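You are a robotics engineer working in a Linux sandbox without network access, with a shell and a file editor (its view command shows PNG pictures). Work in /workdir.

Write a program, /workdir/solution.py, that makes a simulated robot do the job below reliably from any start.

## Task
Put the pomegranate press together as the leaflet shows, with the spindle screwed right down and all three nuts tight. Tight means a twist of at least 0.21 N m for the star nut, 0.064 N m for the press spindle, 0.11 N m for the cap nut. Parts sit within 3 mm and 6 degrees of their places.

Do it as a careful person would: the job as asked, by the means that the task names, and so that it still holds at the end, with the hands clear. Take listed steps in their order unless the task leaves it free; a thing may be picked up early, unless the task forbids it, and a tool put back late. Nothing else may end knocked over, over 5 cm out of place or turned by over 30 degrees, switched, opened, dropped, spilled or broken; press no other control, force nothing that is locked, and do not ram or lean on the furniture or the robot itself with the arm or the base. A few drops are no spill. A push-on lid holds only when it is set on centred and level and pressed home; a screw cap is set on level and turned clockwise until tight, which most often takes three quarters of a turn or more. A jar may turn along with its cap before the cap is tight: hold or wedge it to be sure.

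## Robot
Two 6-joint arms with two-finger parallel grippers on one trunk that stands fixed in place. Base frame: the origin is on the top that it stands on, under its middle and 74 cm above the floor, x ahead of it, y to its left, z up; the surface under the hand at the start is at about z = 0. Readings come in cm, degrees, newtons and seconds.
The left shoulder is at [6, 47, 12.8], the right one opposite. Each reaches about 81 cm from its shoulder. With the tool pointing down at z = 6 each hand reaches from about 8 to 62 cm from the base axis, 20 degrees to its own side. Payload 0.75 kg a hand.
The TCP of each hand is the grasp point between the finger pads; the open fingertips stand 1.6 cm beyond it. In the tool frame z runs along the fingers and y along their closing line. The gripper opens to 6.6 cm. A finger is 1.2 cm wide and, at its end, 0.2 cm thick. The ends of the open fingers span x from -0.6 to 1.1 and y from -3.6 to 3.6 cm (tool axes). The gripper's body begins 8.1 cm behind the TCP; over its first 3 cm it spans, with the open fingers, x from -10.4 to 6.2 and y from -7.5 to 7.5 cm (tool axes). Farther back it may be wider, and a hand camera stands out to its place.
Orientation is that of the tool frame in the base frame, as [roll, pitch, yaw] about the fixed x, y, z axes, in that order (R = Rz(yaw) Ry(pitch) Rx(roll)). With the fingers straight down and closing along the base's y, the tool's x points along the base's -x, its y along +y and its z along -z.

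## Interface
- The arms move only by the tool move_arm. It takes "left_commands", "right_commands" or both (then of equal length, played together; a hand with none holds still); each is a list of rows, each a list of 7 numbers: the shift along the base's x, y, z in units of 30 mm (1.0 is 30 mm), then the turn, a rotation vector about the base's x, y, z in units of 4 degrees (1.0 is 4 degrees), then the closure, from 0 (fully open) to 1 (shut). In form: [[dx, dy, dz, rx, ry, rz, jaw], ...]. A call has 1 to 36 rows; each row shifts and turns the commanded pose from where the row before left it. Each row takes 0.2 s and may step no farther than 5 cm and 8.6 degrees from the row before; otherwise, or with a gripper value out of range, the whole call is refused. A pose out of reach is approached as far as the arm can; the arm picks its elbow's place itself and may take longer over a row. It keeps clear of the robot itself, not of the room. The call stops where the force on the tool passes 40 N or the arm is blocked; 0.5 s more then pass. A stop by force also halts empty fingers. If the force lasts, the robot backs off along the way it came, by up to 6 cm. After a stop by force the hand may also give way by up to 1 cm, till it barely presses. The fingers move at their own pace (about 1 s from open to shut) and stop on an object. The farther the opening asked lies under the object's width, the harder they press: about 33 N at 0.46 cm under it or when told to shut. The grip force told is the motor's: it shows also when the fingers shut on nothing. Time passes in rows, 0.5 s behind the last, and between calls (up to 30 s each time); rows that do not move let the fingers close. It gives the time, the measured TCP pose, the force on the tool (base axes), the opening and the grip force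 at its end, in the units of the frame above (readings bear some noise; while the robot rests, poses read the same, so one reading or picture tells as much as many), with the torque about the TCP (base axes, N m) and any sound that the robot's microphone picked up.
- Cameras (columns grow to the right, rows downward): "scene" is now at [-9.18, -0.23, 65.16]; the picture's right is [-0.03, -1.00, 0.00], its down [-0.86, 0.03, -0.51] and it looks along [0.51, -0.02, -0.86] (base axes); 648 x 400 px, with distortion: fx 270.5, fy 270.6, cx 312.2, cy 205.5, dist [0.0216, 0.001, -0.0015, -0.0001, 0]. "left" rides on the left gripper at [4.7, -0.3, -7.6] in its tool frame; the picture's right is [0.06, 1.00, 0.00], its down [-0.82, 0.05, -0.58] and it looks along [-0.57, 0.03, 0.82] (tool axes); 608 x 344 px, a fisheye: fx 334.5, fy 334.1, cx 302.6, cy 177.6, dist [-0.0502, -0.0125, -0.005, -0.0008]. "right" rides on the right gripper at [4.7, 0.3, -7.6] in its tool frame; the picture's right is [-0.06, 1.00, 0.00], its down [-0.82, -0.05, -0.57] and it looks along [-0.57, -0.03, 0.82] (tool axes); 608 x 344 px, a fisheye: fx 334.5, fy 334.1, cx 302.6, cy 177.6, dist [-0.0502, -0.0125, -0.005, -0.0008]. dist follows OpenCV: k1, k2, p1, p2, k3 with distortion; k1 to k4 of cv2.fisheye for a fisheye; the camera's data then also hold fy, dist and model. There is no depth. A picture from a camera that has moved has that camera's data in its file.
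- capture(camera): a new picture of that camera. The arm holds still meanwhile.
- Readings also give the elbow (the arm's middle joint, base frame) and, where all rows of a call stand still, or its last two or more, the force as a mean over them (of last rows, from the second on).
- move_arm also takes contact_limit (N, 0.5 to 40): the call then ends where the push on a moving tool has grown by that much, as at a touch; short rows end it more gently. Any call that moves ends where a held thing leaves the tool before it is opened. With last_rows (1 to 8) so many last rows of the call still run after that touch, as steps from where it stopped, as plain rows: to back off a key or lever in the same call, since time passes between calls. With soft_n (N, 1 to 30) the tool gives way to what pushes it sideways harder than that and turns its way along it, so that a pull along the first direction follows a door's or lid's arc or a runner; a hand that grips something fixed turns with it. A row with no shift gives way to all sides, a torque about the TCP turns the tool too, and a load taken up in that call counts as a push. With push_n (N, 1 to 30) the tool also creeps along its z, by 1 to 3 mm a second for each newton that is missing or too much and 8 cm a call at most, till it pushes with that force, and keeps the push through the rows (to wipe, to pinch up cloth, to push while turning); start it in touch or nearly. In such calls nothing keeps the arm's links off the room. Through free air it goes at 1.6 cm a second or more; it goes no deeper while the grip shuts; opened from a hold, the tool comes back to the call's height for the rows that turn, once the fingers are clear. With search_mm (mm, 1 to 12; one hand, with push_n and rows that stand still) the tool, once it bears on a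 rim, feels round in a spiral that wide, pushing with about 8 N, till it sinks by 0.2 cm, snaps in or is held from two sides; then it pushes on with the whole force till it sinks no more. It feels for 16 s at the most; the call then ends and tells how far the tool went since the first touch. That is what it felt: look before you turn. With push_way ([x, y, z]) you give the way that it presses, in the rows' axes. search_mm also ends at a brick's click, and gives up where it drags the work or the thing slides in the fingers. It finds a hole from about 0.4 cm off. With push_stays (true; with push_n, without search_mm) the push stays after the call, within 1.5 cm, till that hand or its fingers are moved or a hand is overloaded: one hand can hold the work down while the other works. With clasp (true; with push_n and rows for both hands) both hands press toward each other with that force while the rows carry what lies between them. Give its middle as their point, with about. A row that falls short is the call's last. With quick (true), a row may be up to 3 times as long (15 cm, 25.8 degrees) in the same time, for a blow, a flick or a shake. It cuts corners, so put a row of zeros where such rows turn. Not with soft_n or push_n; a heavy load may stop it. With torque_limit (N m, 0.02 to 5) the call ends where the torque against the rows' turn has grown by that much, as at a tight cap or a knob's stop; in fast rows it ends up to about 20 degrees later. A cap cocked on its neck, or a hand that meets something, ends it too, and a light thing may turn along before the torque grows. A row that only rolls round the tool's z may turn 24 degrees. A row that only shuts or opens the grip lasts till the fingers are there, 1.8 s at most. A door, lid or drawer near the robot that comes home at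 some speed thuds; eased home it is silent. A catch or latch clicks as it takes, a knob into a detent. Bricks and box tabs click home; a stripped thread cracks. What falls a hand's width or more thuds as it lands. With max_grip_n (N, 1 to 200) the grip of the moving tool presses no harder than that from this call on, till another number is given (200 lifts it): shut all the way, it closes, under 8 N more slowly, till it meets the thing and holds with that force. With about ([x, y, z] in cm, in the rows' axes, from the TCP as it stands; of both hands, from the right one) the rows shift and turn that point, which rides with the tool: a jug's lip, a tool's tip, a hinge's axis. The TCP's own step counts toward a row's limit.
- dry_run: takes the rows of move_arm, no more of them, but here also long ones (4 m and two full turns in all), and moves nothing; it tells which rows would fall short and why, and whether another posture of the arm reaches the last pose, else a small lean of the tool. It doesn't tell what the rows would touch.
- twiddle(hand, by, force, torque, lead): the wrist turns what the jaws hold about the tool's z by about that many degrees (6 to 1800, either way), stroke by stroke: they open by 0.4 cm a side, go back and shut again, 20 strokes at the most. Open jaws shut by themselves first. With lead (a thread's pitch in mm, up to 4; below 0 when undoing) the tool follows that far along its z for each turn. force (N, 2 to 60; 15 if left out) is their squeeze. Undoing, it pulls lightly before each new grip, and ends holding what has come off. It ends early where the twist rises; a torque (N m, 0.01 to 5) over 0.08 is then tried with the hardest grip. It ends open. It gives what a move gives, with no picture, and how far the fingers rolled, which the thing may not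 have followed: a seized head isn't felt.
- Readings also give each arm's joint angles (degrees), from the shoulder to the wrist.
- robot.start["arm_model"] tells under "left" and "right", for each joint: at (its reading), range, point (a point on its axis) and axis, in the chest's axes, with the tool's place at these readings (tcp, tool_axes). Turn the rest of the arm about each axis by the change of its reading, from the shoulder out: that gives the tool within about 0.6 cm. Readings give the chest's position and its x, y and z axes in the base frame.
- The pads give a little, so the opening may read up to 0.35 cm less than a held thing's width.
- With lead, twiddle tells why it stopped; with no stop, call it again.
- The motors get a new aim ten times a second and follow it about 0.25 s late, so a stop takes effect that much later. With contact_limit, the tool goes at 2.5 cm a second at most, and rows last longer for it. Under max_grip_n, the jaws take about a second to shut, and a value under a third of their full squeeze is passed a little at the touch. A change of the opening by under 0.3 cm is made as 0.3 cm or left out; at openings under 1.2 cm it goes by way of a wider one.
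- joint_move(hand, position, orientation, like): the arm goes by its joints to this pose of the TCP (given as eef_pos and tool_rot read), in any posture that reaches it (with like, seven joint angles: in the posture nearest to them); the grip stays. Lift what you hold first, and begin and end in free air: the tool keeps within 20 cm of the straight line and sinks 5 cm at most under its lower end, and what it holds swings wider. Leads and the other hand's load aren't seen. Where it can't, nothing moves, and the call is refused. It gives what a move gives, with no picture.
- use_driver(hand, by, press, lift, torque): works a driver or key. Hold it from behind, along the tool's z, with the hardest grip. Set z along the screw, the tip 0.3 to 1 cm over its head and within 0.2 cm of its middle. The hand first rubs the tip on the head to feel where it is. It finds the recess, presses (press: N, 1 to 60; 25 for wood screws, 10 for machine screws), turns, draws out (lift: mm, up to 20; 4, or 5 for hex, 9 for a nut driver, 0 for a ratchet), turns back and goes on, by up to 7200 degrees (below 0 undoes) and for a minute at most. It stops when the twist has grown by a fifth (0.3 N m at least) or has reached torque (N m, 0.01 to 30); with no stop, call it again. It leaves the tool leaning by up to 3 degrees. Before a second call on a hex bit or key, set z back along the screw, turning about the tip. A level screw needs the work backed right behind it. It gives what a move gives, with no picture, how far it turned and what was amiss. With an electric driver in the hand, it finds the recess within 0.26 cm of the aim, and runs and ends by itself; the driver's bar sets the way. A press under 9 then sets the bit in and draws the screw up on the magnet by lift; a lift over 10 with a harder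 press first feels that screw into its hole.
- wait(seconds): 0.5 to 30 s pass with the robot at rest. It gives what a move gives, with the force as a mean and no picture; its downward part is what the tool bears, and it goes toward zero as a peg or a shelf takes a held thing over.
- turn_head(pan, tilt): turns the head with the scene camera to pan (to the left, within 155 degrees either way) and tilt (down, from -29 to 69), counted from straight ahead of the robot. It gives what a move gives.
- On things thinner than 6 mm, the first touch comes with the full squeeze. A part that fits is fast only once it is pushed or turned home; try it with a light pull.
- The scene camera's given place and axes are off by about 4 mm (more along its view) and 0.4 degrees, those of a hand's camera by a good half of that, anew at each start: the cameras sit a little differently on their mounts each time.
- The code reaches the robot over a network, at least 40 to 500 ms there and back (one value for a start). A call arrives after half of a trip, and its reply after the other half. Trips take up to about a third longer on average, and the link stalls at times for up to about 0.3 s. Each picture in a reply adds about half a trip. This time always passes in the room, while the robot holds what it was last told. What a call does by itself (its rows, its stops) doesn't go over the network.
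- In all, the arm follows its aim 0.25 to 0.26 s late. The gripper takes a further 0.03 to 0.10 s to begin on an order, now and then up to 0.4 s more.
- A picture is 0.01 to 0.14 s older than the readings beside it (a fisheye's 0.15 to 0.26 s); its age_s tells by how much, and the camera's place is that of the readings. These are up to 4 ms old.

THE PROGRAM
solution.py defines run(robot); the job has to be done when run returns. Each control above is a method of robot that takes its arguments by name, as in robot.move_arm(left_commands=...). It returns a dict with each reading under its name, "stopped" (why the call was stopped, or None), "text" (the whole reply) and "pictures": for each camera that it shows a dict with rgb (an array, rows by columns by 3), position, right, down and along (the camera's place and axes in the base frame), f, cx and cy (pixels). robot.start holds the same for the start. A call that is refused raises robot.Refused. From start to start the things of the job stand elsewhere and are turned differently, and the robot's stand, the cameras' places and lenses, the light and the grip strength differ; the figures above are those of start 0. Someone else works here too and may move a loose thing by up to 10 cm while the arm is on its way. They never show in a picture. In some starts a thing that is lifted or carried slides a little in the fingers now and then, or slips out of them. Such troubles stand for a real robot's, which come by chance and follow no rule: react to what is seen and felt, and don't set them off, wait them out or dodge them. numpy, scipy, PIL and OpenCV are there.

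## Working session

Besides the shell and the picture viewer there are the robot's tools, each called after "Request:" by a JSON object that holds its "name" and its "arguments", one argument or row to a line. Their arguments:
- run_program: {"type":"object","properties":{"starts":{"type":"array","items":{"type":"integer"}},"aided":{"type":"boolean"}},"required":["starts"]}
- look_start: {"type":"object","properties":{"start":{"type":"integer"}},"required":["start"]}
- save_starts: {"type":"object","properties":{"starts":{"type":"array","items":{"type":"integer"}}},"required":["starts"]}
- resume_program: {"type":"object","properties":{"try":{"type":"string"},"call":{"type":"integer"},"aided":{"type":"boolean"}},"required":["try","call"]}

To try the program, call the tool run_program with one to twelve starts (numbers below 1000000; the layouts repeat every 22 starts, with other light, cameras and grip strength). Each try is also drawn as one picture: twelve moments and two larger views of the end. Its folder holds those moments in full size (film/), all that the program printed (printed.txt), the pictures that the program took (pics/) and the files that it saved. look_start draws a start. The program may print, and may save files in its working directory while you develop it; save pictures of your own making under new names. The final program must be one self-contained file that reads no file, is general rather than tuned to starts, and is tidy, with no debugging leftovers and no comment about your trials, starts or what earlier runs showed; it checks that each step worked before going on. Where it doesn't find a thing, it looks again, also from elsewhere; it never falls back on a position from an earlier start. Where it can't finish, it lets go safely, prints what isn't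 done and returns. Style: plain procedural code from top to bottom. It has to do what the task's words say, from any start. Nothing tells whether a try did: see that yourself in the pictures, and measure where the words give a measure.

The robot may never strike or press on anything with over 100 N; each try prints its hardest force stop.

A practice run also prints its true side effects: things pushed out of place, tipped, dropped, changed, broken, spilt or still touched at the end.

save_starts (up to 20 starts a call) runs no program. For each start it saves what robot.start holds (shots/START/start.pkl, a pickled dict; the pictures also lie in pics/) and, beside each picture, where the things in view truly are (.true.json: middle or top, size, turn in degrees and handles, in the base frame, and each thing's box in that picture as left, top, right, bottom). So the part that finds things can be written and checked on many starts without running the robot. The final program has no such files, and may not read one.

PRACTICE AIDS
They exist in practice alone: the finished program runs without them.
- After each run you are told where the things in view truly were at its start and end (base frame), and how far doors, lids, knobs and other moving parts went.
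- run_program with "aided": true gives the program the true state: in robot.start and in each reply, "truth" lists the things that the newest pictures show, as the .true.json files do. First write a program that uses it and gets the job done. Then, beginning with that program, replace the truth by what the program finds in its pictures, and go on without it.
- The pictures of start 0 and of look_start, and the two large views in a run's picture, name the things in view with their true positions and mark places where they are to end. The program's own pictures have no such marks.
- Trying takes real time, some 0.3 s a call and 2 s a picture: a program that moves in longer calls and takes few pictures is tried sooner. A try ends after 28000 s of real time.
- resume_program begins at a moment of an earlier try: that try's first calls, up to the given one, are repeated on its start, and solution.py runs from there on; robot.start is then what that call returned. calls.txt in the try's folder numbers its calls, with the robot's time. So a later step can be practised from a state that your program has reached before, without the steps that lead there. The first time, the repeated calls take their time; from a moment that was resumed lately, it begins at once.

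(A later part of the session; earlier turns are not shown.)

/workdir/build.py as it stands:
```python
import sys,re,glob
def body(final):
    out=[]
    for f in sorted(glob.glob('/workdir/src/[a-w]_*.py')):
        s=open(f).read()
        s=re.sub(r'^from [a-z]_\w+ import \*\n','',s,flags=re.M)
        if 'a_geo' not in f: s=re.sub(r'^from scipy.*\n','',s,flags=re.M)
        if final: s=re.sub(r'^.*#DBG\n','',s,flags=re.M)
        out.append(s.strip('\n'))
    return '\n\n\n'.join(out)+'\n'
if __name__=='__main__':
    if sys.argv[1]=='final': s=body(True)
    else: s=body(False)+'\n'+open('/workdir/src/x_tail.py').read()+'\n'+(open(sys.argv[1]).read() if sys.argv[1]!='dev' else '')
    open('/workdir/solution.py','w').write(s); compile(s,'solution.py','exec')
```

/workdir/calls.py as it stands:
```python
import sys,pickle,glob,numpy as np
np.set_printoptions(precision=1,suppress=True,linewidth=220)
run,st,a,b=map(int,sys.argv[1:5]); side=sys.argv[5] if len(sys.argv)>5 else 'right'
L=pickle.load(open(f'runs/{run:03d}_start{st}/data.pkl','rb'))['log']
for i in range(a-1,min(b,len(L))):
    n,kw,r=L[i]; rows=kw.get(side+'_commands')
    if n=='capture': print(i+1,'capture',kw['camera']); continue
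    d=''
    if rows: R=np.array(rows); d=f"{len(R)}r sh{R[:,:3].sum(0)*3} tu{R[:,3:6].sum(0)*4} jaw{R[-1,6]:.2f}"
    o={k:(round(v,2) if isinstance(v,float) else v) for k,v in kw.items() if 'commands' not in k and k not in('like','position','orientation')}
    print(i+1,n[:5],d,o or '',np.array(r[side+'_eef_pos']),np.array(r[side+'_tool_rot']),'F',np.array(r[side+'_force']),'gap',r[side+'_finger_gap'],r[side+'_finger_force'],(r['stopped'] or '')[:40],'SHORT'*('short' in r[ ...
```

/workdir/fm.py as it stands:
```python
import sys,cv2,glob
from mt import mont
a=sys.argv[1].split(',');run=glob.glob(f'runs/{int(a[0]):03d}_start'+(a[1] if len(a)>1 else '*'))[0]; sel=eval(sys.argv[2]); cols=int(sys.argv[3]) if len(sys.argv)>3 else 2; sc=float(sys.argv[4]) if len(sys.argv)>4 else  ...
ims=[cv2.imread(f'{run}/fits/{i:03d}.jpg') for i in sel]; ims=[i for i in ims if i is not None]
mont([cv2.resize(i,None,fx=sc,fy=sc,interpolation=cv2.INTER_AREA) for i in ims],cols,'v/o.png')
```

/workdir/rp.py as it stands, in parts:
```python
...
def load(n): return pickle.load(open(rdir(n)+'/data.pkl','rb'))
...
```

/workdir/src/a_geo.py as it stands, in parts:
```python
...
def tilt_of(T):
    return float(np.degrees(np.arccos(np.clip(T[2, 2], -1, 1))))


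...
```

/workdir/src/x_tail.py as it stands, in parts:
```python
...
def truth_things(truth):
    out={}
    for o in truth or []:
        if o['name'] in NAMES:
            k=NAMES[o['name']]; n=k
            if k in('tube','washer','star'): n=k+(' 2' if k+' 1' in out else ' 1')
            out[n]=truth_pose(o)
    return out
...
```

```bash
cd /workdir; python - <<'E'
import pickle,glob
exec(open('rp.py').read())
for i in range(29,54):
    s=pickle.load(open(f'runs/043_start302/shots/{i:03d}.pkl','rb')); T=truth_things(s['truth']); print(i,s['call'],s['cam'],{k:(T[k][:3,3].round(1).tolist(),round(tilt_of(T[k]))) for k in ('catcher','cup','pan','base') if k in T})
E
grep -n '!!' runs/043_start302/log.txt; python calls.py 043 302 176 199; python fm.py 043,302 '[46,47,48,49,50,51]' 2 0.8
```

```text
29 107 right {'catcher': ([25.2, -11.2, 3.9], 0), 'cup': ([25.2, -11.3, 1.4], 0), 'pan': ([34.2, 11.5, 0.0], 0), 'base': ([33.6, -11.0, 0.0], 0)}
30 114 right {'catcher': ([25.2, -11.3, 3.7], 0), 'cup': ([25.2, -11.3, 1.4], 0), 'pan': ([34.2, 11.5, 0.0], 0), 'base': ([33.6, -11.0, 0.0], 0)}
31 119 left {'catcher': ([25.2, -11.3, 3.7], 0), 'cup': ([25.2, -11.3, 1.4], 0), 'pan': ([34.2, 11.5, 0.0], 0), 'base': ([33.6, -11.0, 0.0], 0)}
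32 122 left {'catcher': ([25.2, -11.3, 3.7], 0), 'cup': ([25.2, -11.3, 1.4], 0), 'pan': ([34.2, 11.5, 0.0], 0), 'base': ([33.6, -11.0, 0.0], 0)}
33 125 left {'catcher': ([25.2, -11.3, 3.7], 0), 'cup': ([25.2, -11.3, 1.4], 0), 'pan': ([34.2, 11.5, 0.0], 0), 'base': ([33.6, -11.0, 0.0], 0)}
34 127 left {'catcher': ([25.2, -11.3, 3.7], 0), 'cup': ([25.2, -11.3, 1.4], 0), 'pan': ([34.2, 11.5, 0.0], 0), 'base': ([33.6, -11.0, 0.0], 0)}
35 130 left {'catcher': ([25.2, -11.3, 3.7], 0), 'cup': ([25.2, -11.3, 1.4], 0), 'pan': ([34.2, 11.5, 0.0], 0), 'base': ([33.6, -11.0, 0.0], 0)}
36 132 left {'catcher': ([25.2, -11.3, 3.7], 0), 'cup': ([25.2, -11.3, 1.4], 0), 'pan': ([34.2, 11.5, 0.0], 0), 'base': ([33.6, -11.0, 0.0], 0)}
37 134 left {'catcher': ([25.2, -11.3, 3.7], 0), 'cup': ([25.2, -11.3, 1.4], 0), 'pan': ([34.2, 11.5, 0.0], 0), 'base': ([33.6, -11.0, 0.0], 0)}
38 136 left {'catcher': ([25.2, -11.3, 3.7], 0), 'cup': ([25.2, -11.3, 1.4], 0), 'pan': ([34.2, 11.5, 0.0], 0), 'base': ([33.6, -11.0, 0.0], 0)}
39 138 left {'catcher': ([25.2, -11.3, 3.7], 0), 'cup': ([25.2, -11.3, 1.4], 0), 'pan': ([34.2, 11.5, 0.0], 0), 'base': ([33.6, -11.0, 0.0], 0)}
40 141 left {'catcher': ([25.2, -11.3, 3.7], 0), 'cup': ([25.2, -11.3, 1.4], 0), 'pan': ([34.2, 11.5, 0.0], 0), 'base': ([33.6, -11.0, 0.0], 0)}
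41 144 left {'catcher': ([25.2, -11.3, 3.7], 0), 'cup': ([25.2, -11.3, 1.4], 0), 'pan': ([34.2, 11.5, 0.0], 0), 'base': ([33.6, -11.0, 0.0], 0)}
42 150 left {'catcher': ([25.2, -11.3, 3.7], 0), 'cup': ([25.2, -11.3, 1.4], 0), 'pan': ([17.3, -1.5, 4.0], 0), 'base': ([33.6, -11.0, 0.0], 0)}
43 161 right {'catcher': ([25.2, -11.3, 3.7], 0), 'cup': ([25.2, -11.3, 1.4], 0), 'pan': ([17.6, -1.7, 0.0], 0), 'base': ([33.6, -11.0, 0.0], 0)}
44 164 right {'catcher': ([25.2, -11.3, 3.7], 0), 'cup': ([25.2, -11.3, 1.4], 0), 'pan': ([17.6, -1.7, 0.0], 0), 'base': ([33.6, -11.0, 0.0], 0)}
45 166 right {'catcher': ([25.2, -11.3, 3.7], 0), 'cup': ([25.2, -11.3, 1.4], 0), 'pan': ([17.6, -1.7, 0.0], 0), 'base': ([33.6, -11.0, 0.0], 0)}
46 173 right {'catcher': ([25.2, -11.3, 3.7], 0), 'cup': ([25.2, -11.3, 1.4], 0), 'pan': ([33.2, -11.1, 22.1], 3), 'base': ([33.6, -11.0, 0.0], 0)}
47 175 right {'catcher': ([25.2, -11.3, 3.7], 0), 'cup': ([25.2, -11.3, 1.4], 0), 'pan': ([36.1, -23.1, 22.6], 4), 'base': ([33.6, -11.0, 0.0], 0)}
48 178 right {'catcher': ([25.2, -11.3, 3.7], 0), 'cup': ([25.2, -11.3, 1.4], 0), 'pan': ([33.6, -11.0, 19.5], 1), 'base': ([33.6, -11.0, 0.0], 0)}
49 184 right {'catcher': ([25.2, -11.3, 3.7], 0), 'cup': ([25.2, -11.3, 1.4], 0), 'pan': ([33.5, -11.0, 18.3], 2), 'base': ([33.6, -11.0, 0.0], 0)}
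50 186 right {'catcher': ([25.2, -11.3, 3.7], 0), 'cup': ([25.2, -11.3, 1.4], 0), 'pan': ([33.6, -11.0, 17.7], 1), 'base': ([33.6, -11.0, 0.0], 0)}
51 198 right {'catcher': ([28.5, -15.0, 1.4], 0), 'cup': ([25.1, -11.3, 1.4], 0), 'pan': ([33.6, -11.0, 6.2], 0), 'base': ([33.6, -11.0, 0.0], 0)}
52 199 right {'catcher': ([28.5, -15.0, 1.4], 0), 'cup': ([25.1, -11.3, 1.4], 0), 'pan': ([33.6, -11.0, 6.2], 0), 'base': ([33.6, -11.0, 0.0], 0)}
53 201 right {'catcher': ([28.5, -15.0, 1.4], 0), 'cup': ([25.1, -11.3, 1.4], 0), 'pan': ([33.6, -11.0, 6.2], 0), 'base': ([33.6, -11.0, 0.0], 0)}
176 move_ 17r sh[-2.6 12.2 -0.7] tu[-3.8  0.2  0.2] jaw1.00  [31.1 -7.4 23.7] [-175.7   17.5 -140.6] F [-3.  -4.4 -5.3] gap 0.33 28.1  
177 move_ 8r sh[ 0.1  0.1 -2.1] tu[ 0.2 -0.1 -0. ] jaw1.00  [31.3 -7.2 21.7] [-175.9   18.3 -141. ] F [3.2 4.5 0.4] gap 0.33 28.2  
178 capture right
179 move_ 5r sh[ 0.   0.  -0.3] tu[-0.4  0.3  0.1] jaw1.00  [31.2 -7.3 21.3] [-175.6   17.4 -140.4] F [-0.3 -1.7 -2.9] gap 0.33 28.1  
180 move_ 5r sh[-0.  -0.   0.1] tu[ 0.5 -0.7 -0. ] jaw1.00  [31.1 -7.2 21.3] [-175.4   18.3 -140.7] F [-0.2 -0.4 -4.6] gap 0.33 27.5  
181 move_ 5r sh[-0.  -0.   0.1] tu[-0.3 -0.3  0. ] jaw1.00  [31.2 -7.2 21.4] [-175.    18.5 -140.2] F [-0.1  1.9 -2. ] gap 0.33 28.5  
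182 move_ 5r sh[-0. -0.  0.] tu[-0.1 -0.1  0.1] jaw1.00  [31.2 -7.2 21.4] [-175.    18.5 -140.3] F [ 0.4  0.5 -2.1] gap 0.33 28.1  
183 move_ 21r sh[ 0.   0.2 -2.1] tu[-2.7  1.6  0.1] jaw1.00  [31.2 -7.3 20.4] [-174.4   16.8 -139.9] F [0.7 0.2 0.5] gap 0.33 28.2  
184 capture right
185 move_ 5r sh[ 0.1 -0.5  1.2] tu[ 4.  -2.  -0.5] jaw1.00  [31.3 -7.4 19.9] [-175.2   18.7 -140.6] F [ 3.5  8.9 -0.3] gap 0.33 28.4  
186 capture right
187 move_ 21r sh[-0.1  0.5 -2.8] tu[-3.4  2.   0.5] jaw1.00  [31.2 -7.4 18.8] [-174.7   17.2 -140.2] F [-0.1 -1.9 -1.6] gap 0.3 28.0  
188 move_ 7r sh[ 0.1 -0.4  0.3] tu[ 3.3 -2.  -0.5] jaw1.00  [31.2 -7.4 17.3] [-175.5   18.6 -140.4] F [ 3.8  9.5 -0.4] gap 0.3 28.1  
189 move_ 8r sh[-0.1  0.4 -3.6] tu[-2.1  1.1  0.3] jaw1.00  [31.2 -7.4 15.7] [-175.6   18.7 -140.6] F [2.5 1.6 0. ] gap 0.3 28.0  
190 move_ 8r sh[ 0.   0.  -1.6] tu[-0.  0.  0.] jaw1.00  [31.3 -7.3 14.1] [-175.6   18.7 -140.7] F [1.7 1.9 1.2] gap 0.3 28.1  
191 move_ 8r sh[ 0.  -0.  -1.6] tu[-0.  0. -0.] jaw1.00  [31.3 -7.4 12.5] [-175.3   18.6 -140.7] F [1.5 0.3 1. ] gap 0.3 27.7  
192 move_ 8r sh[ 0.1 -0.1 -1.6] tu[-0.   0.  -0.1] jaw1.00  [31.3 -7.4 10.9] [-175.3   18.6 -140.7] F [0.4 1.2 1.3] gap 0.3 27.9  
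193 move_ 8r sh[ 0.1 -0.  -1.6] tu[-0.   0.  -0.1] jaw1.00  [31.2 -7.5  9.4] [-175.3   18.6 -140.6] F [0.9 1.2 0.9] gap 0.3 27.9  
194 move_ 7r sh[-0.   0.  -1.2] tu[-0.   0.   0.1] jaw1.00  [31.3 -7.4  8.4] [-175.4   19.  -140.6] F [-1.4 -0.9  8.5] gap 0.3 27.8  
195 move_ 1r sh[0.1 0.2 1.6] tu[ 1.6 -0.8  0.1] jaw1.00  [31.3 -7.4  8.4] [-175.3   19.  -140.7] F [-0.4  0.5 -1.4] gap 0.3 28.4  
196 move_ 2r sh[0. 0. 0.] tu[0. 0. 0.] jaw0.75 {'max_grip_n': 200} [31.3 -7.4  8.4] [-175.3   19.  -140.7] F [ 1.9  4.2 -1. ] gap 1.63 0.1  
197 move_ 9r sh[-0.  -0.1  3. ] tu[-0.1 -0.  -0.1] jaw0.75  [31.3 -7.4 11.7] [-175.5   19.3 -140.8] F [-0.1 -1.3 -0.7] gap 1.63 0.2  
198 capture right
199 capture right
```

View /workdir/v/o.png

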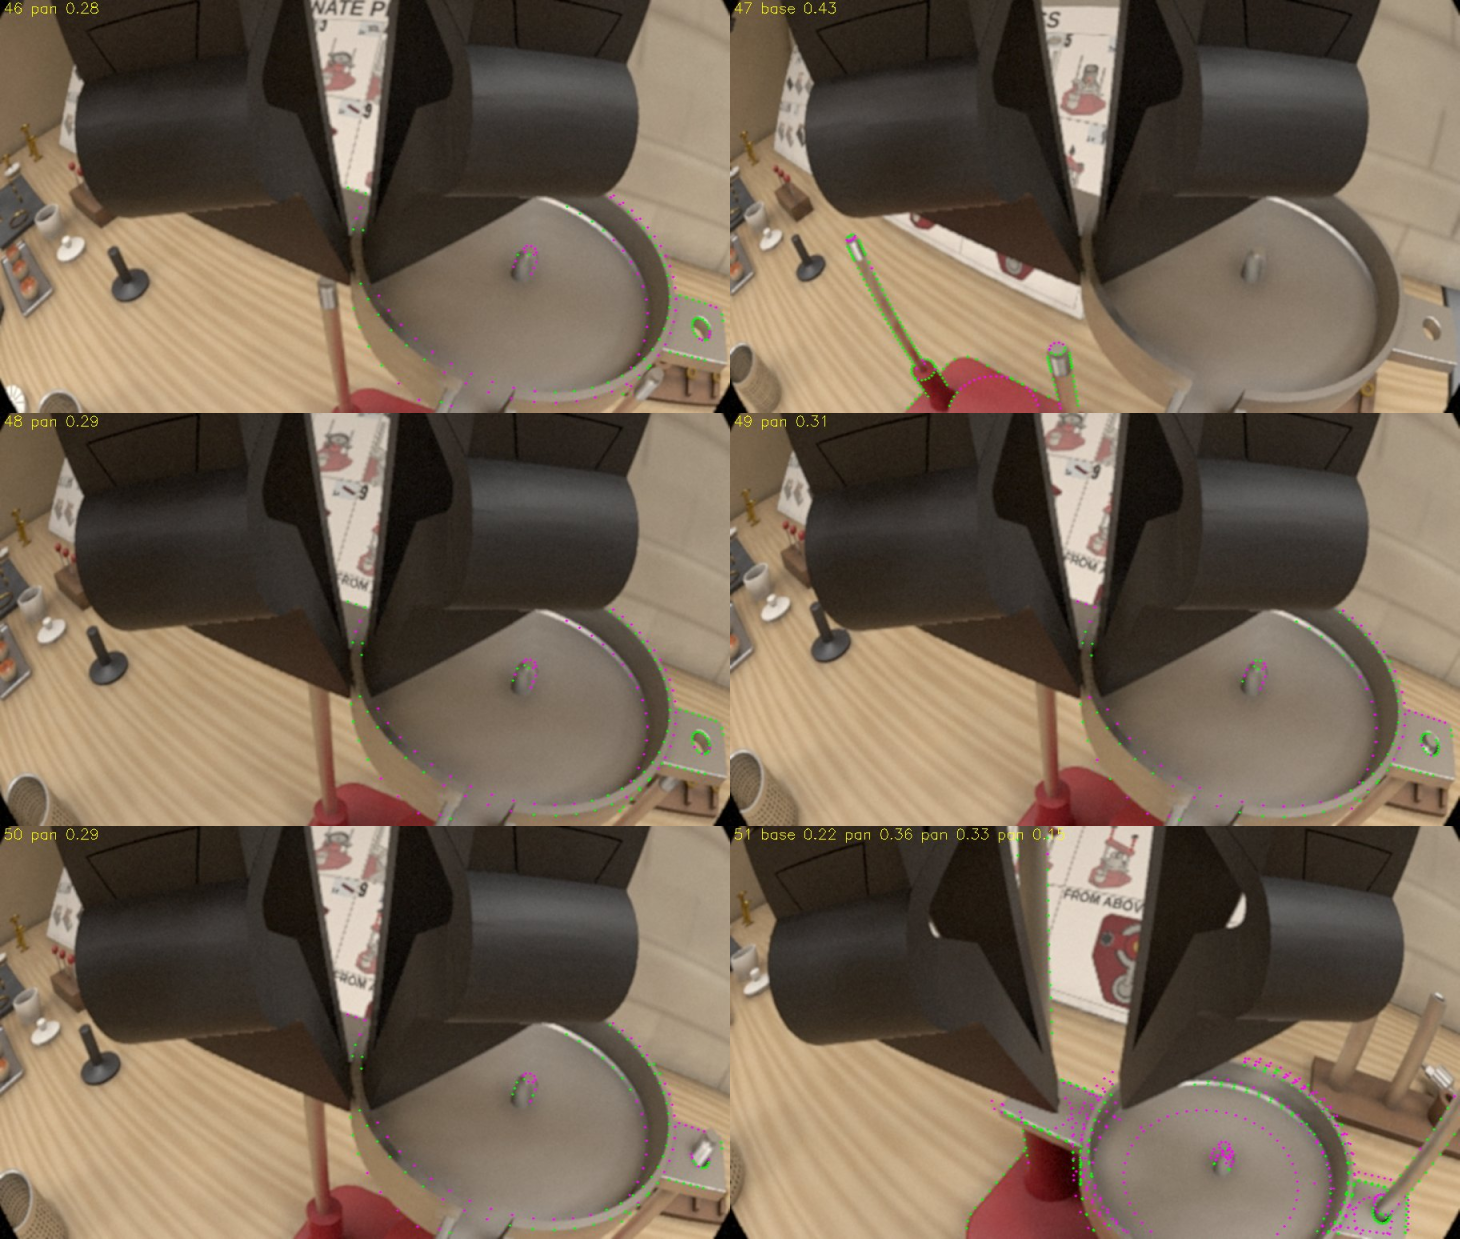

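```bash
cd /workdir && wc -l src/*.py && cat src/k_put.py
```

```text
   152 src/a_geo.py
   117 src/b_solid.py
    67 src/c_arm.py
   154 src/d_fit.py
   175 src/e_parts.py
   167 src/f_room.py
   232 src/g_move.py
   164 src/h_look.py
   478 src/i_find.py
   237 src/j_take.py
   438 src/k_put.py
   200 src/l_move.py
   187 src/m_run.py
    89 src/x_bot.py
    93 src/x_cal.py
    12 src/x_cam.py
    46 src/x_dev.py
    33 src/x_kin.py
    97 src/x_tail.py
    33 src/x_view.py
  3171 total
from j_take import *
# ---------------------------------------------------------------- putting parts on

GOOD_MATCH, POOR_MATCH = 0.3, 0.15
WITH_PLAY = ("cup", "catcher", "disc", "basket", "plunger")
HIDES_BASE = ("pan", "bar", "spindle")
HELD_TURNS = {"pan": (0, -3.5, 3.5), "basket": (0, -3.5, 3.5), "grip": (0, -7, 7, 15), "spindle": (0, -22, 22, 45)}
EASILY_TIPPED = ("pan", "plunger", "washer", "star", "spindle")
WIDER_SWINGS = (0.22, 0.33, 0.45)
AIMS = [(0, 0, 0), (0, 0, 0)] + [(*xy, 0.8 * (-1) ** k) for k, xy in enumerate(circle(0.19, 6)[[0, 3, 2, 5, 4, 1]])]


def measure_held(arm, view, touched=False, solids=()):
    """Fits the held part to a picture. It may sit as before, or have drooped, slid or swung between the pads."""
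    thing, hold, solids = arm.load, arm.load.parent, list(solids)
    start, found, thin, flips = hold.T, [], thing.spec.width < 1, touched and thing.kind == "washer"
    spread = np.array((0.15, 0.12, 0.2, 2, 3, 5) if thin else (0.12, 0.08, 0.2, 1, 3 if flips else 0.7, 20))
    turns = HELD_TURNS.get(thing.kind, (0,))

    def weigh(weight, T, turns):
        for turn, (reaches, leeway) in itertools.product(turns, (((2, 2), 0.15), ((6, 3, 2), 0.5))):
            hold.prior, hold.T, hold.sigma = T @ spin(turn), T @ spin(turn), spread * leeway
            fit([(view, [thing], solids)], reaches)
            match = agreement(view, [thing], solids)
            found.append((match * weight * np.exp(-norm(as_six(inv(T) @ hold.T) / spread) ** 2 / 16), match, hold.T))

    droops = np.array([2.5, 5] * thin) * -np.sign(thing.T[1, 3])
    nods = range(-60, 61, 10) if flips else (4, -4, 9, -9, 15, -15) * (thin or touched)
    guesses = [(1, start)] + [(0.95, start @ pose(R=rot((droop, 0, 0)))) for droop in droops]
    guesses += [(0.8, start @ pose(UP * slid)) for slid in (-0.3, -0.6, -0.9, 0.3, 0.6, 0.9)]
    guesses += [(0.85 if flips else 0.75, start @ nod(swing)) for swing in nods]
    for weight, T in guesses:
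        weigh(weight, T, turns)
        if best_of(found)[1] > 0.85 * max(thing.held_match, GOOD_MATCH) and not flips:
            break
    for swing in (0, -12, 12, -25, 25):
        if best_of(found)[1] < 0.24:
            hold.prior, hold.T, hold.sigma = start @ nod(swing), start @ nod(swing), np.array((0.4, 0.1, 0.4, 3, 3, 8))
            match = search(view, hold, [thing], solids, 1.0, turns)
            found.append((match * (0.5 if swing else 0.65), match, hold.T))
    worth, match, T = best_of(found)
    for turn in (-9, -6, -3, 3, 6, 9) * (thing.kind == "pan"):
        weigh(0.96 * worth / max(match, 0.01), T @ thing.T @ spin(turn) @ inv(thing.T), (0,))
    _, match, hold.T = best_of(found)
    hold.sigma = np.zeros(6)
    draw(view, [thing], solids, f'{thing.name} {match:.2f}')  #DBG
    print('   held', round(match, 2), len(found), as_six(inv(start) @ hold.T))  #DBG
    return match


def aim_view(view, thing):
    """For a part with one guide, the edges near that guide count most."""
    one_guide = thing is not None and not is_keyed(thing)
    view.focus = apply(thing.holder.T, (*thing.seat[:2], thing.spec.entry)) if one_guide else None


def play_of(part):
    """By how much a part may be off its place on the base."""
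    sideways = 0.12 if part.kind in WITH_PLAY else 0.05
    return sideways, sideways, 0.05, 0, 0, 0.5 * is_keyed(part)


def measure_base(job, arm, view, radius):
    """Fits the base, with the parts on it, to a picture. Where it fits badly, it may have been pushed aside."""
    base, found = job.things["base"], []
    start = flat(*base.T[:2, 3], 0, yaw_of(base.T))
    if radius < 0.3:
        tries = [(radius, (0,), 0.5, 1)]
    else:
        tries = [(radius, range(-6, 7, 3), 3, 1), (3.0, range(-18, 19, 3), 6, 0.85)]
    aim_view(view, arm.load)
    for reach, turns, turn, weight in tries:
        parts = [frame(part.T, play_of(part), base, part.shape) for part in with_parts(job, base)[1:]]
        base.prior = base.T = start
        base.sigma = np.array([reach, reach, 0.12, 0.25, 0.25, turn])
        match = search(view, base, [base] + parts, [arm.load] if arm.load else [], reach, turns)
        found.append((match * weight * (weight == 1 or match > GOOD_MATCH), match, base.T))
        if match > GOOD_MATCH or tilt_of(world(view.camera)) < 125:
            break
    _, match, base.T = best_of(found)
    base.sigma, view.focus = np.zeros(6), None
    return match


def lined_up(arm, aim=(0, 0, 0)):
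    """The tool's pose that has the held part on its seat, with the least turn from how it is now."""
    thing = arm.load
    return thing.holder.T @ flat(*np.add(thing.seat, (*aim[:2], 0)), turn_on_seat(thing) + aim[2]) @ inv(in_hand(arm))


def height_over(arm, T):
    """How far the held part is above the place that it has with the tool at T."""
    return -miss(arm, T, in_hand(arm)[:3, 3])[2]


def wiggle(job, arm, start, end, radius, twist=0.0):
    """Goes from one pose to another close by while the wrist swings the held part round in a rosette."""
    point, t = in_hand(arm)[:3, 3], np.linspace(0, 1, 64 if radius > 0.2 else 18 if arm.load.kind == "pan" else 32)
    swing, angle = radius * np.sin(np.pi * t) ** 0.7, 0.74 * np.arange(len(t))
    offsets = np.c_[swing * np.cos(angle), swing * np.sin(angle), twist * np.sin(4 * np.pi * t)]
    J = np.array([-miss(arm, hand_pose(arm), point, arm.q + 0.1 * np.eye(6)[j])[[0, 1, 5]] for j in (3, 4, 5)]).T / 0.1
    path = arm.q + np.linspace(fine_step(arm, start, point), fine_step(arm, end, point), len(t))
    path[:, 3:] += np.clip(np.linalg.solve(J, offsets.T).T, -20, 20)
    follow(job, arm, list(path), free=False)


def lower(job, arm, T, height, swings, enough=0.0):
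    """Lowers the held part to a height over its place, swinging it where it catches. False if it stays caught."""
    for radius in swings:
        if radius:
            twist = 7 * radius * (arm.load.kind in ("pan", "bar", "grip"))
            wiggle(job, arm, raised(T, height_over(arm, T) - 0.05), raised(T, height), radius, twist)
        else:
            slide(job, arm, raised(T, height), 0.4, free=False)
        print('   down', round(height, 2), radius, round(height_over(arm, T), 2), miss(arm, T, in_hand(arm)[:3, 3])[:2], job.reply[arm.side + '_force'])  #DBG
        if height_over(arm, T) < max(enough, max(height, -0.05) + (0.33 if 0 < radius < 0.2 else 0.45)):
            return True
    return False


def carry_over(job, arm, wrist=None):
    """Brings the held part over its seat, if asked with the wrist's roll near some angle."""
    thing = arm.load
    choices = [(score - (0 if wrist is None else abs(motor_angles(arm, T)[5] - wrist) / 60), T)
               for score, T in seat_choices(job, arm, thing, inv(in_hand(arm))) if score > -0.2]
    room = surroundings(job, arm)
    for _, T in sorted(choices, key=lambda choice: -choice[0])[:6]:
        if plan(arm, room, raised(T, thing.hover), 0.9):
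            return travel(job, arm, raised(T, thing.hover))
    raise Trouble(f"the {thing.name} can't be brought to its place")


def look_past_load(job, arm, view):
    """A picture from a little aside, where more of the base and its parts show beside the held part."""
    here, room = hand_pose(arm), surroundings(job, arm)
    bodies = [job.things["bar"]] * 3 * job.things["bar"].done + with_parts(job, arm.load.holder)
    bodies = [body for body in bodies if body.kind not in WITH_PLAY]
    choices = []
    for shift in lattice((-12, 12), (-12, 12), (-6 * arm.load.lying, 0), 3):
        if ease(arm, room, [shifted(here, shift)]) > 1.8:
            moved = [frame(shifted(world(body), -shift), shape=body.shape) for body in bodies]
            shown = sum(len(visible_edges(view, body, [arm.load]).index) for body in moved)
            choices.append((np.log(shown + 20) - 0.025 * norm(shift), shifted(here, shift)))
    if choices:
        approach(job, arm, best_of(choices)[1])
    return hand_view(job, arm)


def line_up(job, arm, aim, touched):
    """Brings the held part just over its guide, off by the aim (x, y, turn). Gives the tool's pose at the seat."""
    thing = arm.load
    view = hand_view(job, arm)
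    if measure_held(arm, view, touched) < POOR_MATCH or tilt_of(world(thing)) > 28:
        raise Trouble(f"the {thing.name} does not sit in the fingers as it should")
    base = 0 if thing.kind in HIDES_BASE else measure_base(job, arm, view, 0.8)
    for _ in range(2):
        if base < 0.2:
            view = look_past_load(job, arm, view)
            base = measure_base(job, arm, view, 0.8)
    print('  line up', round(base, 2), as_six(thing.parent.T))  #DBG
    if base < 0.2:
        raise Trouble(f"the place of the {thing.name} is not seen as it should be")
    if norm(miss(arm, lined_up(arm))[:2]) > 1:
        approach(job, arm, raised(lined_up(arm), thing.hover))
    slide(job, arm, raised(lined_up(arm), thing.depth + 0.6), 0.5)
    view = hand_view(job, arm)
    thing.held_match = measure_held(arm, view)
    if not is_keyed(thing):
        measure_base(job, arm, view, 0.25)
    debug_truth(job, arm)  #DBG
    T = lined_up(arm, aim)
    settle(job, arm, raised(T, thing.depth + 0.3), in_hand(arm)[:3, 3])
    return T


def stages(thing, down_to):
    """Heights over the seat by which the part is lowered, each with the swing that eases it past an edge there."""
    last, steps = down_to - (0.12 if thing.kind in WITH_PLAY else 0.3), [(thing.depth - 0.7, 0.13)]
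    if thing.spec.entry == ROD_TOP:
        steps += [(THREAD_END + 0.3 - thing.seat[2], 0), (THREAD_END - 0.6 - thing.seat[2], 0.16)]
    steps += [(height, 0) for height in np.arange(steps[-1][0] - 1.6, last + 0.5, -1.6)]
    steps = [step for step in steps if step[0] > last + 0.05]
    return steps + [(last, 0 if steps else 0.13)]


def is_threaded(job, arm):
    """A part that has missed its guide tips or slides between the pads instead of going down."""
    thing = arm.load
    match = measure_held(arm, hand_view(job, arm), True, with_parts(job, thing.holder))
    T = inv(thing.holder.T) @ world(thing)
    ends = apply(T, [(x * is_keyed(thing), 0, 0) for x in RODS])[:, 2]
    print('   threaded', round(match, 2), ends - thing.spec.entry, round(tilt_of(T), 1), truly(job, thing))  #DBG
    sunk = thing.spec.entry - ends.max() > (0.45 if thing.kind == "washer" else 0.25)
    level = tilt_of(T) < (5 if is_keyed(thing) else 25 if thing.kind == "washer" else 9)
    return sunk and level and match > 0.4 * thing.held_match and arm.gap > 0.8 * arm.load_gap


def go_down(job, arm, T, down_to):
    """Lowers the part from just over its guide. False if it has missed the guide or stays caught."""
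    thing = arm.load
    for count, (height, swing) in enumerate(stages(thing, down_to)):
        if count:
            wider = WIDER_SWINGS[:1] if thing.kind == "washer" else WIDER_SWINGS
        else:
            wider = () if thing.kind in EASILY_TIPPED else WIDER_SWINGS[:2]
        if not lower(job, arm, T, height, (swing, *wider), 0 if count else (down_to + thing.depth) / 2):
            return False
        if count < 2 and thing.kind in HIDES_BASE + ("washer", "star") and not is_threaded(job, arm):
            return False
    return True


def enter(job, arm, down_to):
    """Threads the held part onto its guide and lowers it to this height over its seat. Gives the seated pose."""
    thing = arm.load
    for attempt, aim in enumerate(AIMS):
        T = line_up(job, arm, aim, attempt > 0)
        if go_down(job, arm, T, down_to):
            return T
        rise(job, arm, thing.hover - height_over(arm, T))
    raise Trouble(f"the {thing.name} does not go into its place")


def centre_on_seat(job, arm, T):
    """Holds a part that has play on its seat just over the middle of that play."""
    point = in_hand(arm)[:3, 3]
    slide(job, arm, raised(T, min(height_over(arm, T), 0.3) + 0.2))
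    view = hand_view(job, arm)
    measure_held(arm, view, solids=with_parts(job, arm.load.holder))
    measure_base(job, arm, view, 0.25)
    debug_truth(job, arm)  #DBG
    goal = shifted(T, (apply(lined_up(arm), point) - apply(T, point)) * (1, 1, 0))
    settle(job, arm, raised(goal, height_over(arm, T)), point, 0.04)
    print('   centred', miss(arm, goal, point), (goal - T)[:2, 3])  #DBG


def twist_of(job, arm):
    """The torque against turning clockwise."""
    return -float(np.dot(job.reply[arm.side + "_ft_torque"], hand_pose(arm)[:3, 2]))


def find_square(job, arm):
    """Lowers the grip onto the spindle's square and turns it there till it drops over it."""
    T = enter(job, arm, 1.5)
    slide(job, arm, raised(T, 0.6), 0.4, free=False)
    top = max(height_over(arm, T), 1.15)
    for _ in range(27):
        if height_over(arm, T) < top - 0.3 or twist_of(job, arm) > 0.16:
            break
        before, T = T, T @ in_hand(arm) @ spin(-7) @ inv(in_hand(arm))
        wiggle(job, arm, raised(before, top - 0.6), raised(T, top - 0.7), 0.11)
        print('   keying', round(top, 2), round(height_over(arm, T), 2), round(miss(arm, T)[5], 1), round(twist_of(job, arm), 2))  #DBG
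    if not lower(job, arm, lined_up(arm) @ spin(-1), -0.3, (0, *WIDER_SWINGS)):
        raise Trouble("the grip does not go over the square")
    return T


def let_go(job, arm, thing):
    set_gap(job, arm, min(thing.spec.opening, thing.spec.width + 1.4))
    rise(job, arm, 3)


def plunger_offset(job, arm, plunger):
    """How far the plunger's top face is off the press's axis, as seen from above. Zero where that is not clear."""
    base, top = plunger.holder, apply(world(plunger), PLUNGER_TOP.corners.mean(0))
    bring_camera(job, arm, top, 15, tool_pose(top, bearing(top - SHOULDER[arm.side]), -30))
    view, face = hand_view(job, arm), frame(pose(plunger.seat), (0.25, 0.25, 0.02, 0, 0, 0), base, PLUNGER_TOP)
    clear = measure_base(job, arm, view, 0.4) > GOOD_MATCH and search(view, face, [face], [], 0.45) > 0.2
    print('  plunger off', clear, face.T[:2, 3], round(tilt_of(world(view.camera))), truly(job, plunger))  #DBG
    return base.T[:3, :2] @ face.T[:2, 3] * clear


def centre_plunger(job, arm, plunger, T, point):
    """The plunger has the basket's play as well as its own. If need be, the tool takes it again at T and shifts it."""
    for _ in range(3):
        offset = plunger_offset(job, arm, plunger)
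        if not 0.13 < norm(offset) < 0.5:
            break
        approach(job, arm, raised(T, 3))
        slide(job, arm, T, 0.5)
        settle(job, arm, T, plunger.spec.pinch, 0.04)
        close_on(job, arm, plunger, plunger.spec, plunger.spec.force)
        T = shifted(T, -offset)
        settle(job, arm, raised(T, 0.15), point, 0.04)
        let_go(job, arm, plunger)


def put_on(job, arm):
    """Puts the held part on the base and lets go of it."""
    thing = arm.load
    if thing.kind == "grip":
        carry_over(job, arm, wrist=-60)
        T = find_square(job, arm)
    else:
        carry_over(job, arm)
        T = enter(job, arm, thing.spec.slack)
    if thing.kind in WITH_PLAY:
        centre_on_seat(job, arm, T)
    else:
        relax(job, arm)
    T, point, arm.load = hand_pose(arm), in_hand(arm)[:3, 3], None
    put_on_seat(thing)
    let_go(job, arm, thing)
    if thing.kind == "plunger":
        centre_plunger(job, arm, thing, T, point)


def shows_plunger(view, plunger, others):
    """The plunger's edges are faint, but its black is easily told from the white disc under it."""
    points = apply(world(plunger), np.c_[np.r_[circle(0.5, 8), circle(1.8, 16)], [5.8] * 8 + [0.45] * 16])
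    pixels = pixels_of(view, points)
    pixels = pixels[shows(view, pixels) & unhidden(view, points, others + [plunger])]
    return len(pixels) > 3 and np.median(sample(tints(view), pixels)[:, 0]) < -0.7


def measure_seated(job, arm, thing):
    """Fits the base and a part on it to a new picture. Gives the part's match and its pose on the base."""
    view, found = hand_view(job, arm), []
    thing.parent = None
    if measure_base(job, arm, view, 0.4) > POOR_MATCH:
        for height in (0, 0.6, 1.2):
            body = frame(raised(flat(*thing.seat, yaw_of(thing.T)), height), parent=thing.holder, shape=thing.shape)
            body.name = thing.name  #DBG
            body.sigma = np.array([0.1, 0.1, 0.4, 1, 1, 0 if thing.kind in ROUND else 10])
            others = [other for other in with_parts(job, thing.holder) if other is not thing]
            match = search(view, body, [body], others, 0.4, ANY_TURN.get(thing.kind, (0,)))
            if thing.kind == "plunger":
                match += 0.1 if shows_plunger(view, body, others) else -0.1
            found.append((match * (1 if height <= thing.spec.slack else 0.8), body.T))
    thing.parent = thing.holder
    print('  seated', *[f'{m:.2f}@{T[2, 3] - thing.seat[2]:.2f}' for m, T in found], best_of(found + [(0, thing.T)])[1][:2, 3] - thing.seat[:2], truly(job, thing))  #DBG
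    return best_of(found + [(0, thing.T)])


def check_seated(job, arm, thing):
    """Makes sure, if need be from several sides, that the part is on its seat. If not, it counts as loose again."""
    looks, turn = [], yaw_of(thing.T)
    for side in (None, 0, 70, -70):
        if side is not None:
            middle = middle_of(thing.shape, world(thing))
            bring_camera(job, arm, middle, 18, tool_pose(middle, bearing(middle - SHOULDER[arm.side]) + side))
        match, T = measure_seated(job, arm, thing)
        height = T[2, 3] - thing.seat[2]
        in_place = -0.6 < height < thing.spec.slack + 0.55 and tilt_of(T) < 4
        in_place &= norm(T[:2, 3] - thing.seat[:2]) < 0.45 and not (is_keyed(thing) and abs(wrap(yaw_of(T) - turn)) > 5)
        looks.append((match, T))
        if in_place and match > 0.23:
            thing.T = flat(*thing.seat, turn if is_keyed(thing) else yaw_of(T))
            thing.T = raised(thing.T, max(height, 0) * (thing.kind in THREADS))
            return
    match, T = best_of(looks)
    thing.T, thing.parent, thing.seen = thing.holder.T @ T, None, match > 0.22
    thing.measured, thing.fallen, thing.done = thing.seen, may_lie_askew(thing) and not thing.seen, False
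    raise Trouble(f"the {thing.name} is not on its seat")


# ---------------------------------------------------------------- screwing

STROKE = 150.0
THREADS = {"star": Record(tight=0.21, height=1.85), "spindle": Record(tight=0.064, height=5.8),
           "cap": Record(tight=0.11, height=2.0)}


def upright_over(arm, thing, xy):
    """The tool's pose for turning a screwed part whose axis is at xy on the base."""
    point = (*xy, thing.seat[2] + THREADS[thing.kind].height)
    poses = [thing.holder.T @ tool_pose(point, azimuth) for azimuth in (90, -90)]
    poses = [(-abs(q[5]), T) for T in poses for q in [motor_angles(arm, T)] if within_limits(q)]
    if not poses:
        raise Trouble(f"the {thing.name} is out of reach")
    return best_of(poses)[1]


def straddle(job, arm, thing):
    """Puts the open fingers round a screwed part, on its axis. Gives the part's height over its seat."""
    set_gap(job, arm, thing.spec.width + 1.5)
    approach(job, arm, raised(upright_over(arm, thing, thing.seat[:2]), 3.5))
    if not arm.aim_known:
        regain_aim(job, arm)
    heights = []
    for height in (1.0, 0.0):
        match, T = measure_seated(job, arm, thing)
        trusted = match > 0.2 and norm(T[:2, 3] - thing.seat[:2]) < 0.35
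        goal = raised(upright_over(arm, thing, T[:2, 3] if trusted else thing.seat[:2]), height)
        slide(job, arm, goal, 0.5)
        settle(job, arm, goal, (0, 0, 0.7), 0.05 + 0.1 * height)
        heights += [T[2, 3] - thing.seat[2]] * bool(trusted)
    relax(job, arm)
    return min(heights, default=0.0)


def run_down(job, arm, thing):
    """Turns the part in long strokes till it meets its seat. The light grip slips there before the base can turn."""
    spec = thing.spec
    for _ in range(11):
        roll(job, arm, -STROKE - arm.q[5])
        close_on(job, arm, thing, spec, 15 / spec.width)
        free = roll(job, arm, STROKE - arm.q[5], torque_limit=0.06)
        print('   stroke', round(arm.q[5]), arm.gap, round(twist_of(job, arm), 2), job.reply[arm.side + '_force'], job.reply[arm.side + '_finger_force'])  #DBG
        set_gap(job, arm, spec.width + 1.1)
        if not free:
            break


def tighten(job, arm, thing, wanted):
    """Turns on in small steps with a hard grip, bearing down so that the base stays put. Gives the twist reached."""
    close_on(job, arm, thing, thing.spec, 200)
    follow(job, arm, [motor_angles(arm, raised(hand_pose(arm), -0.5))], free=False)
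    twists, reached = [0.0, 0.0], 0.0
    for step in range(16):
        roll(job, arm, 3)
        twists.append(twist_of(job, arm))
        reached = max(reached, np.mean(twists[-3:]))
        if reached >= wanted or (step > 8 and reached < 0.08):
            break
    print('   tighten', round(reached, 2), np.array(twists[2:]), arm.gap, job.reply[arm.side + '_force'], job.reply[arm.side + '_finger_force'])  #DBG
    relax(job, arm)
    set_gap(job, arm, thing.spec.width + 1.5)
    return reached


def screw_down(job, arm, thing):
    """Screws a part that rests on its thread right down. The twist aimed at allows for the wrist's own friction."""
    tight, twist, snug = THREADS[thing.kind].tight, 0.0, False
    for _ in range(10):
        height = straddle(job, arm, thing)
        snug = snug and height < 0.4
        if snug:
            twist = tighten(job, arm, thing, tight + 0.1)
        else:
            run_down(job, arm, thing)
        rise(job, arm, 3.5)
        snug = not snug or twist > 0.1
        if twist > tight + 0.075:
            thing.T = flat(*thing.seat, yaw_of(thing.T))
            measure_seated(job, arm, thing)  #DBG
            return
    raise Trouble(f"the {thing.name} does not get tight")
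```

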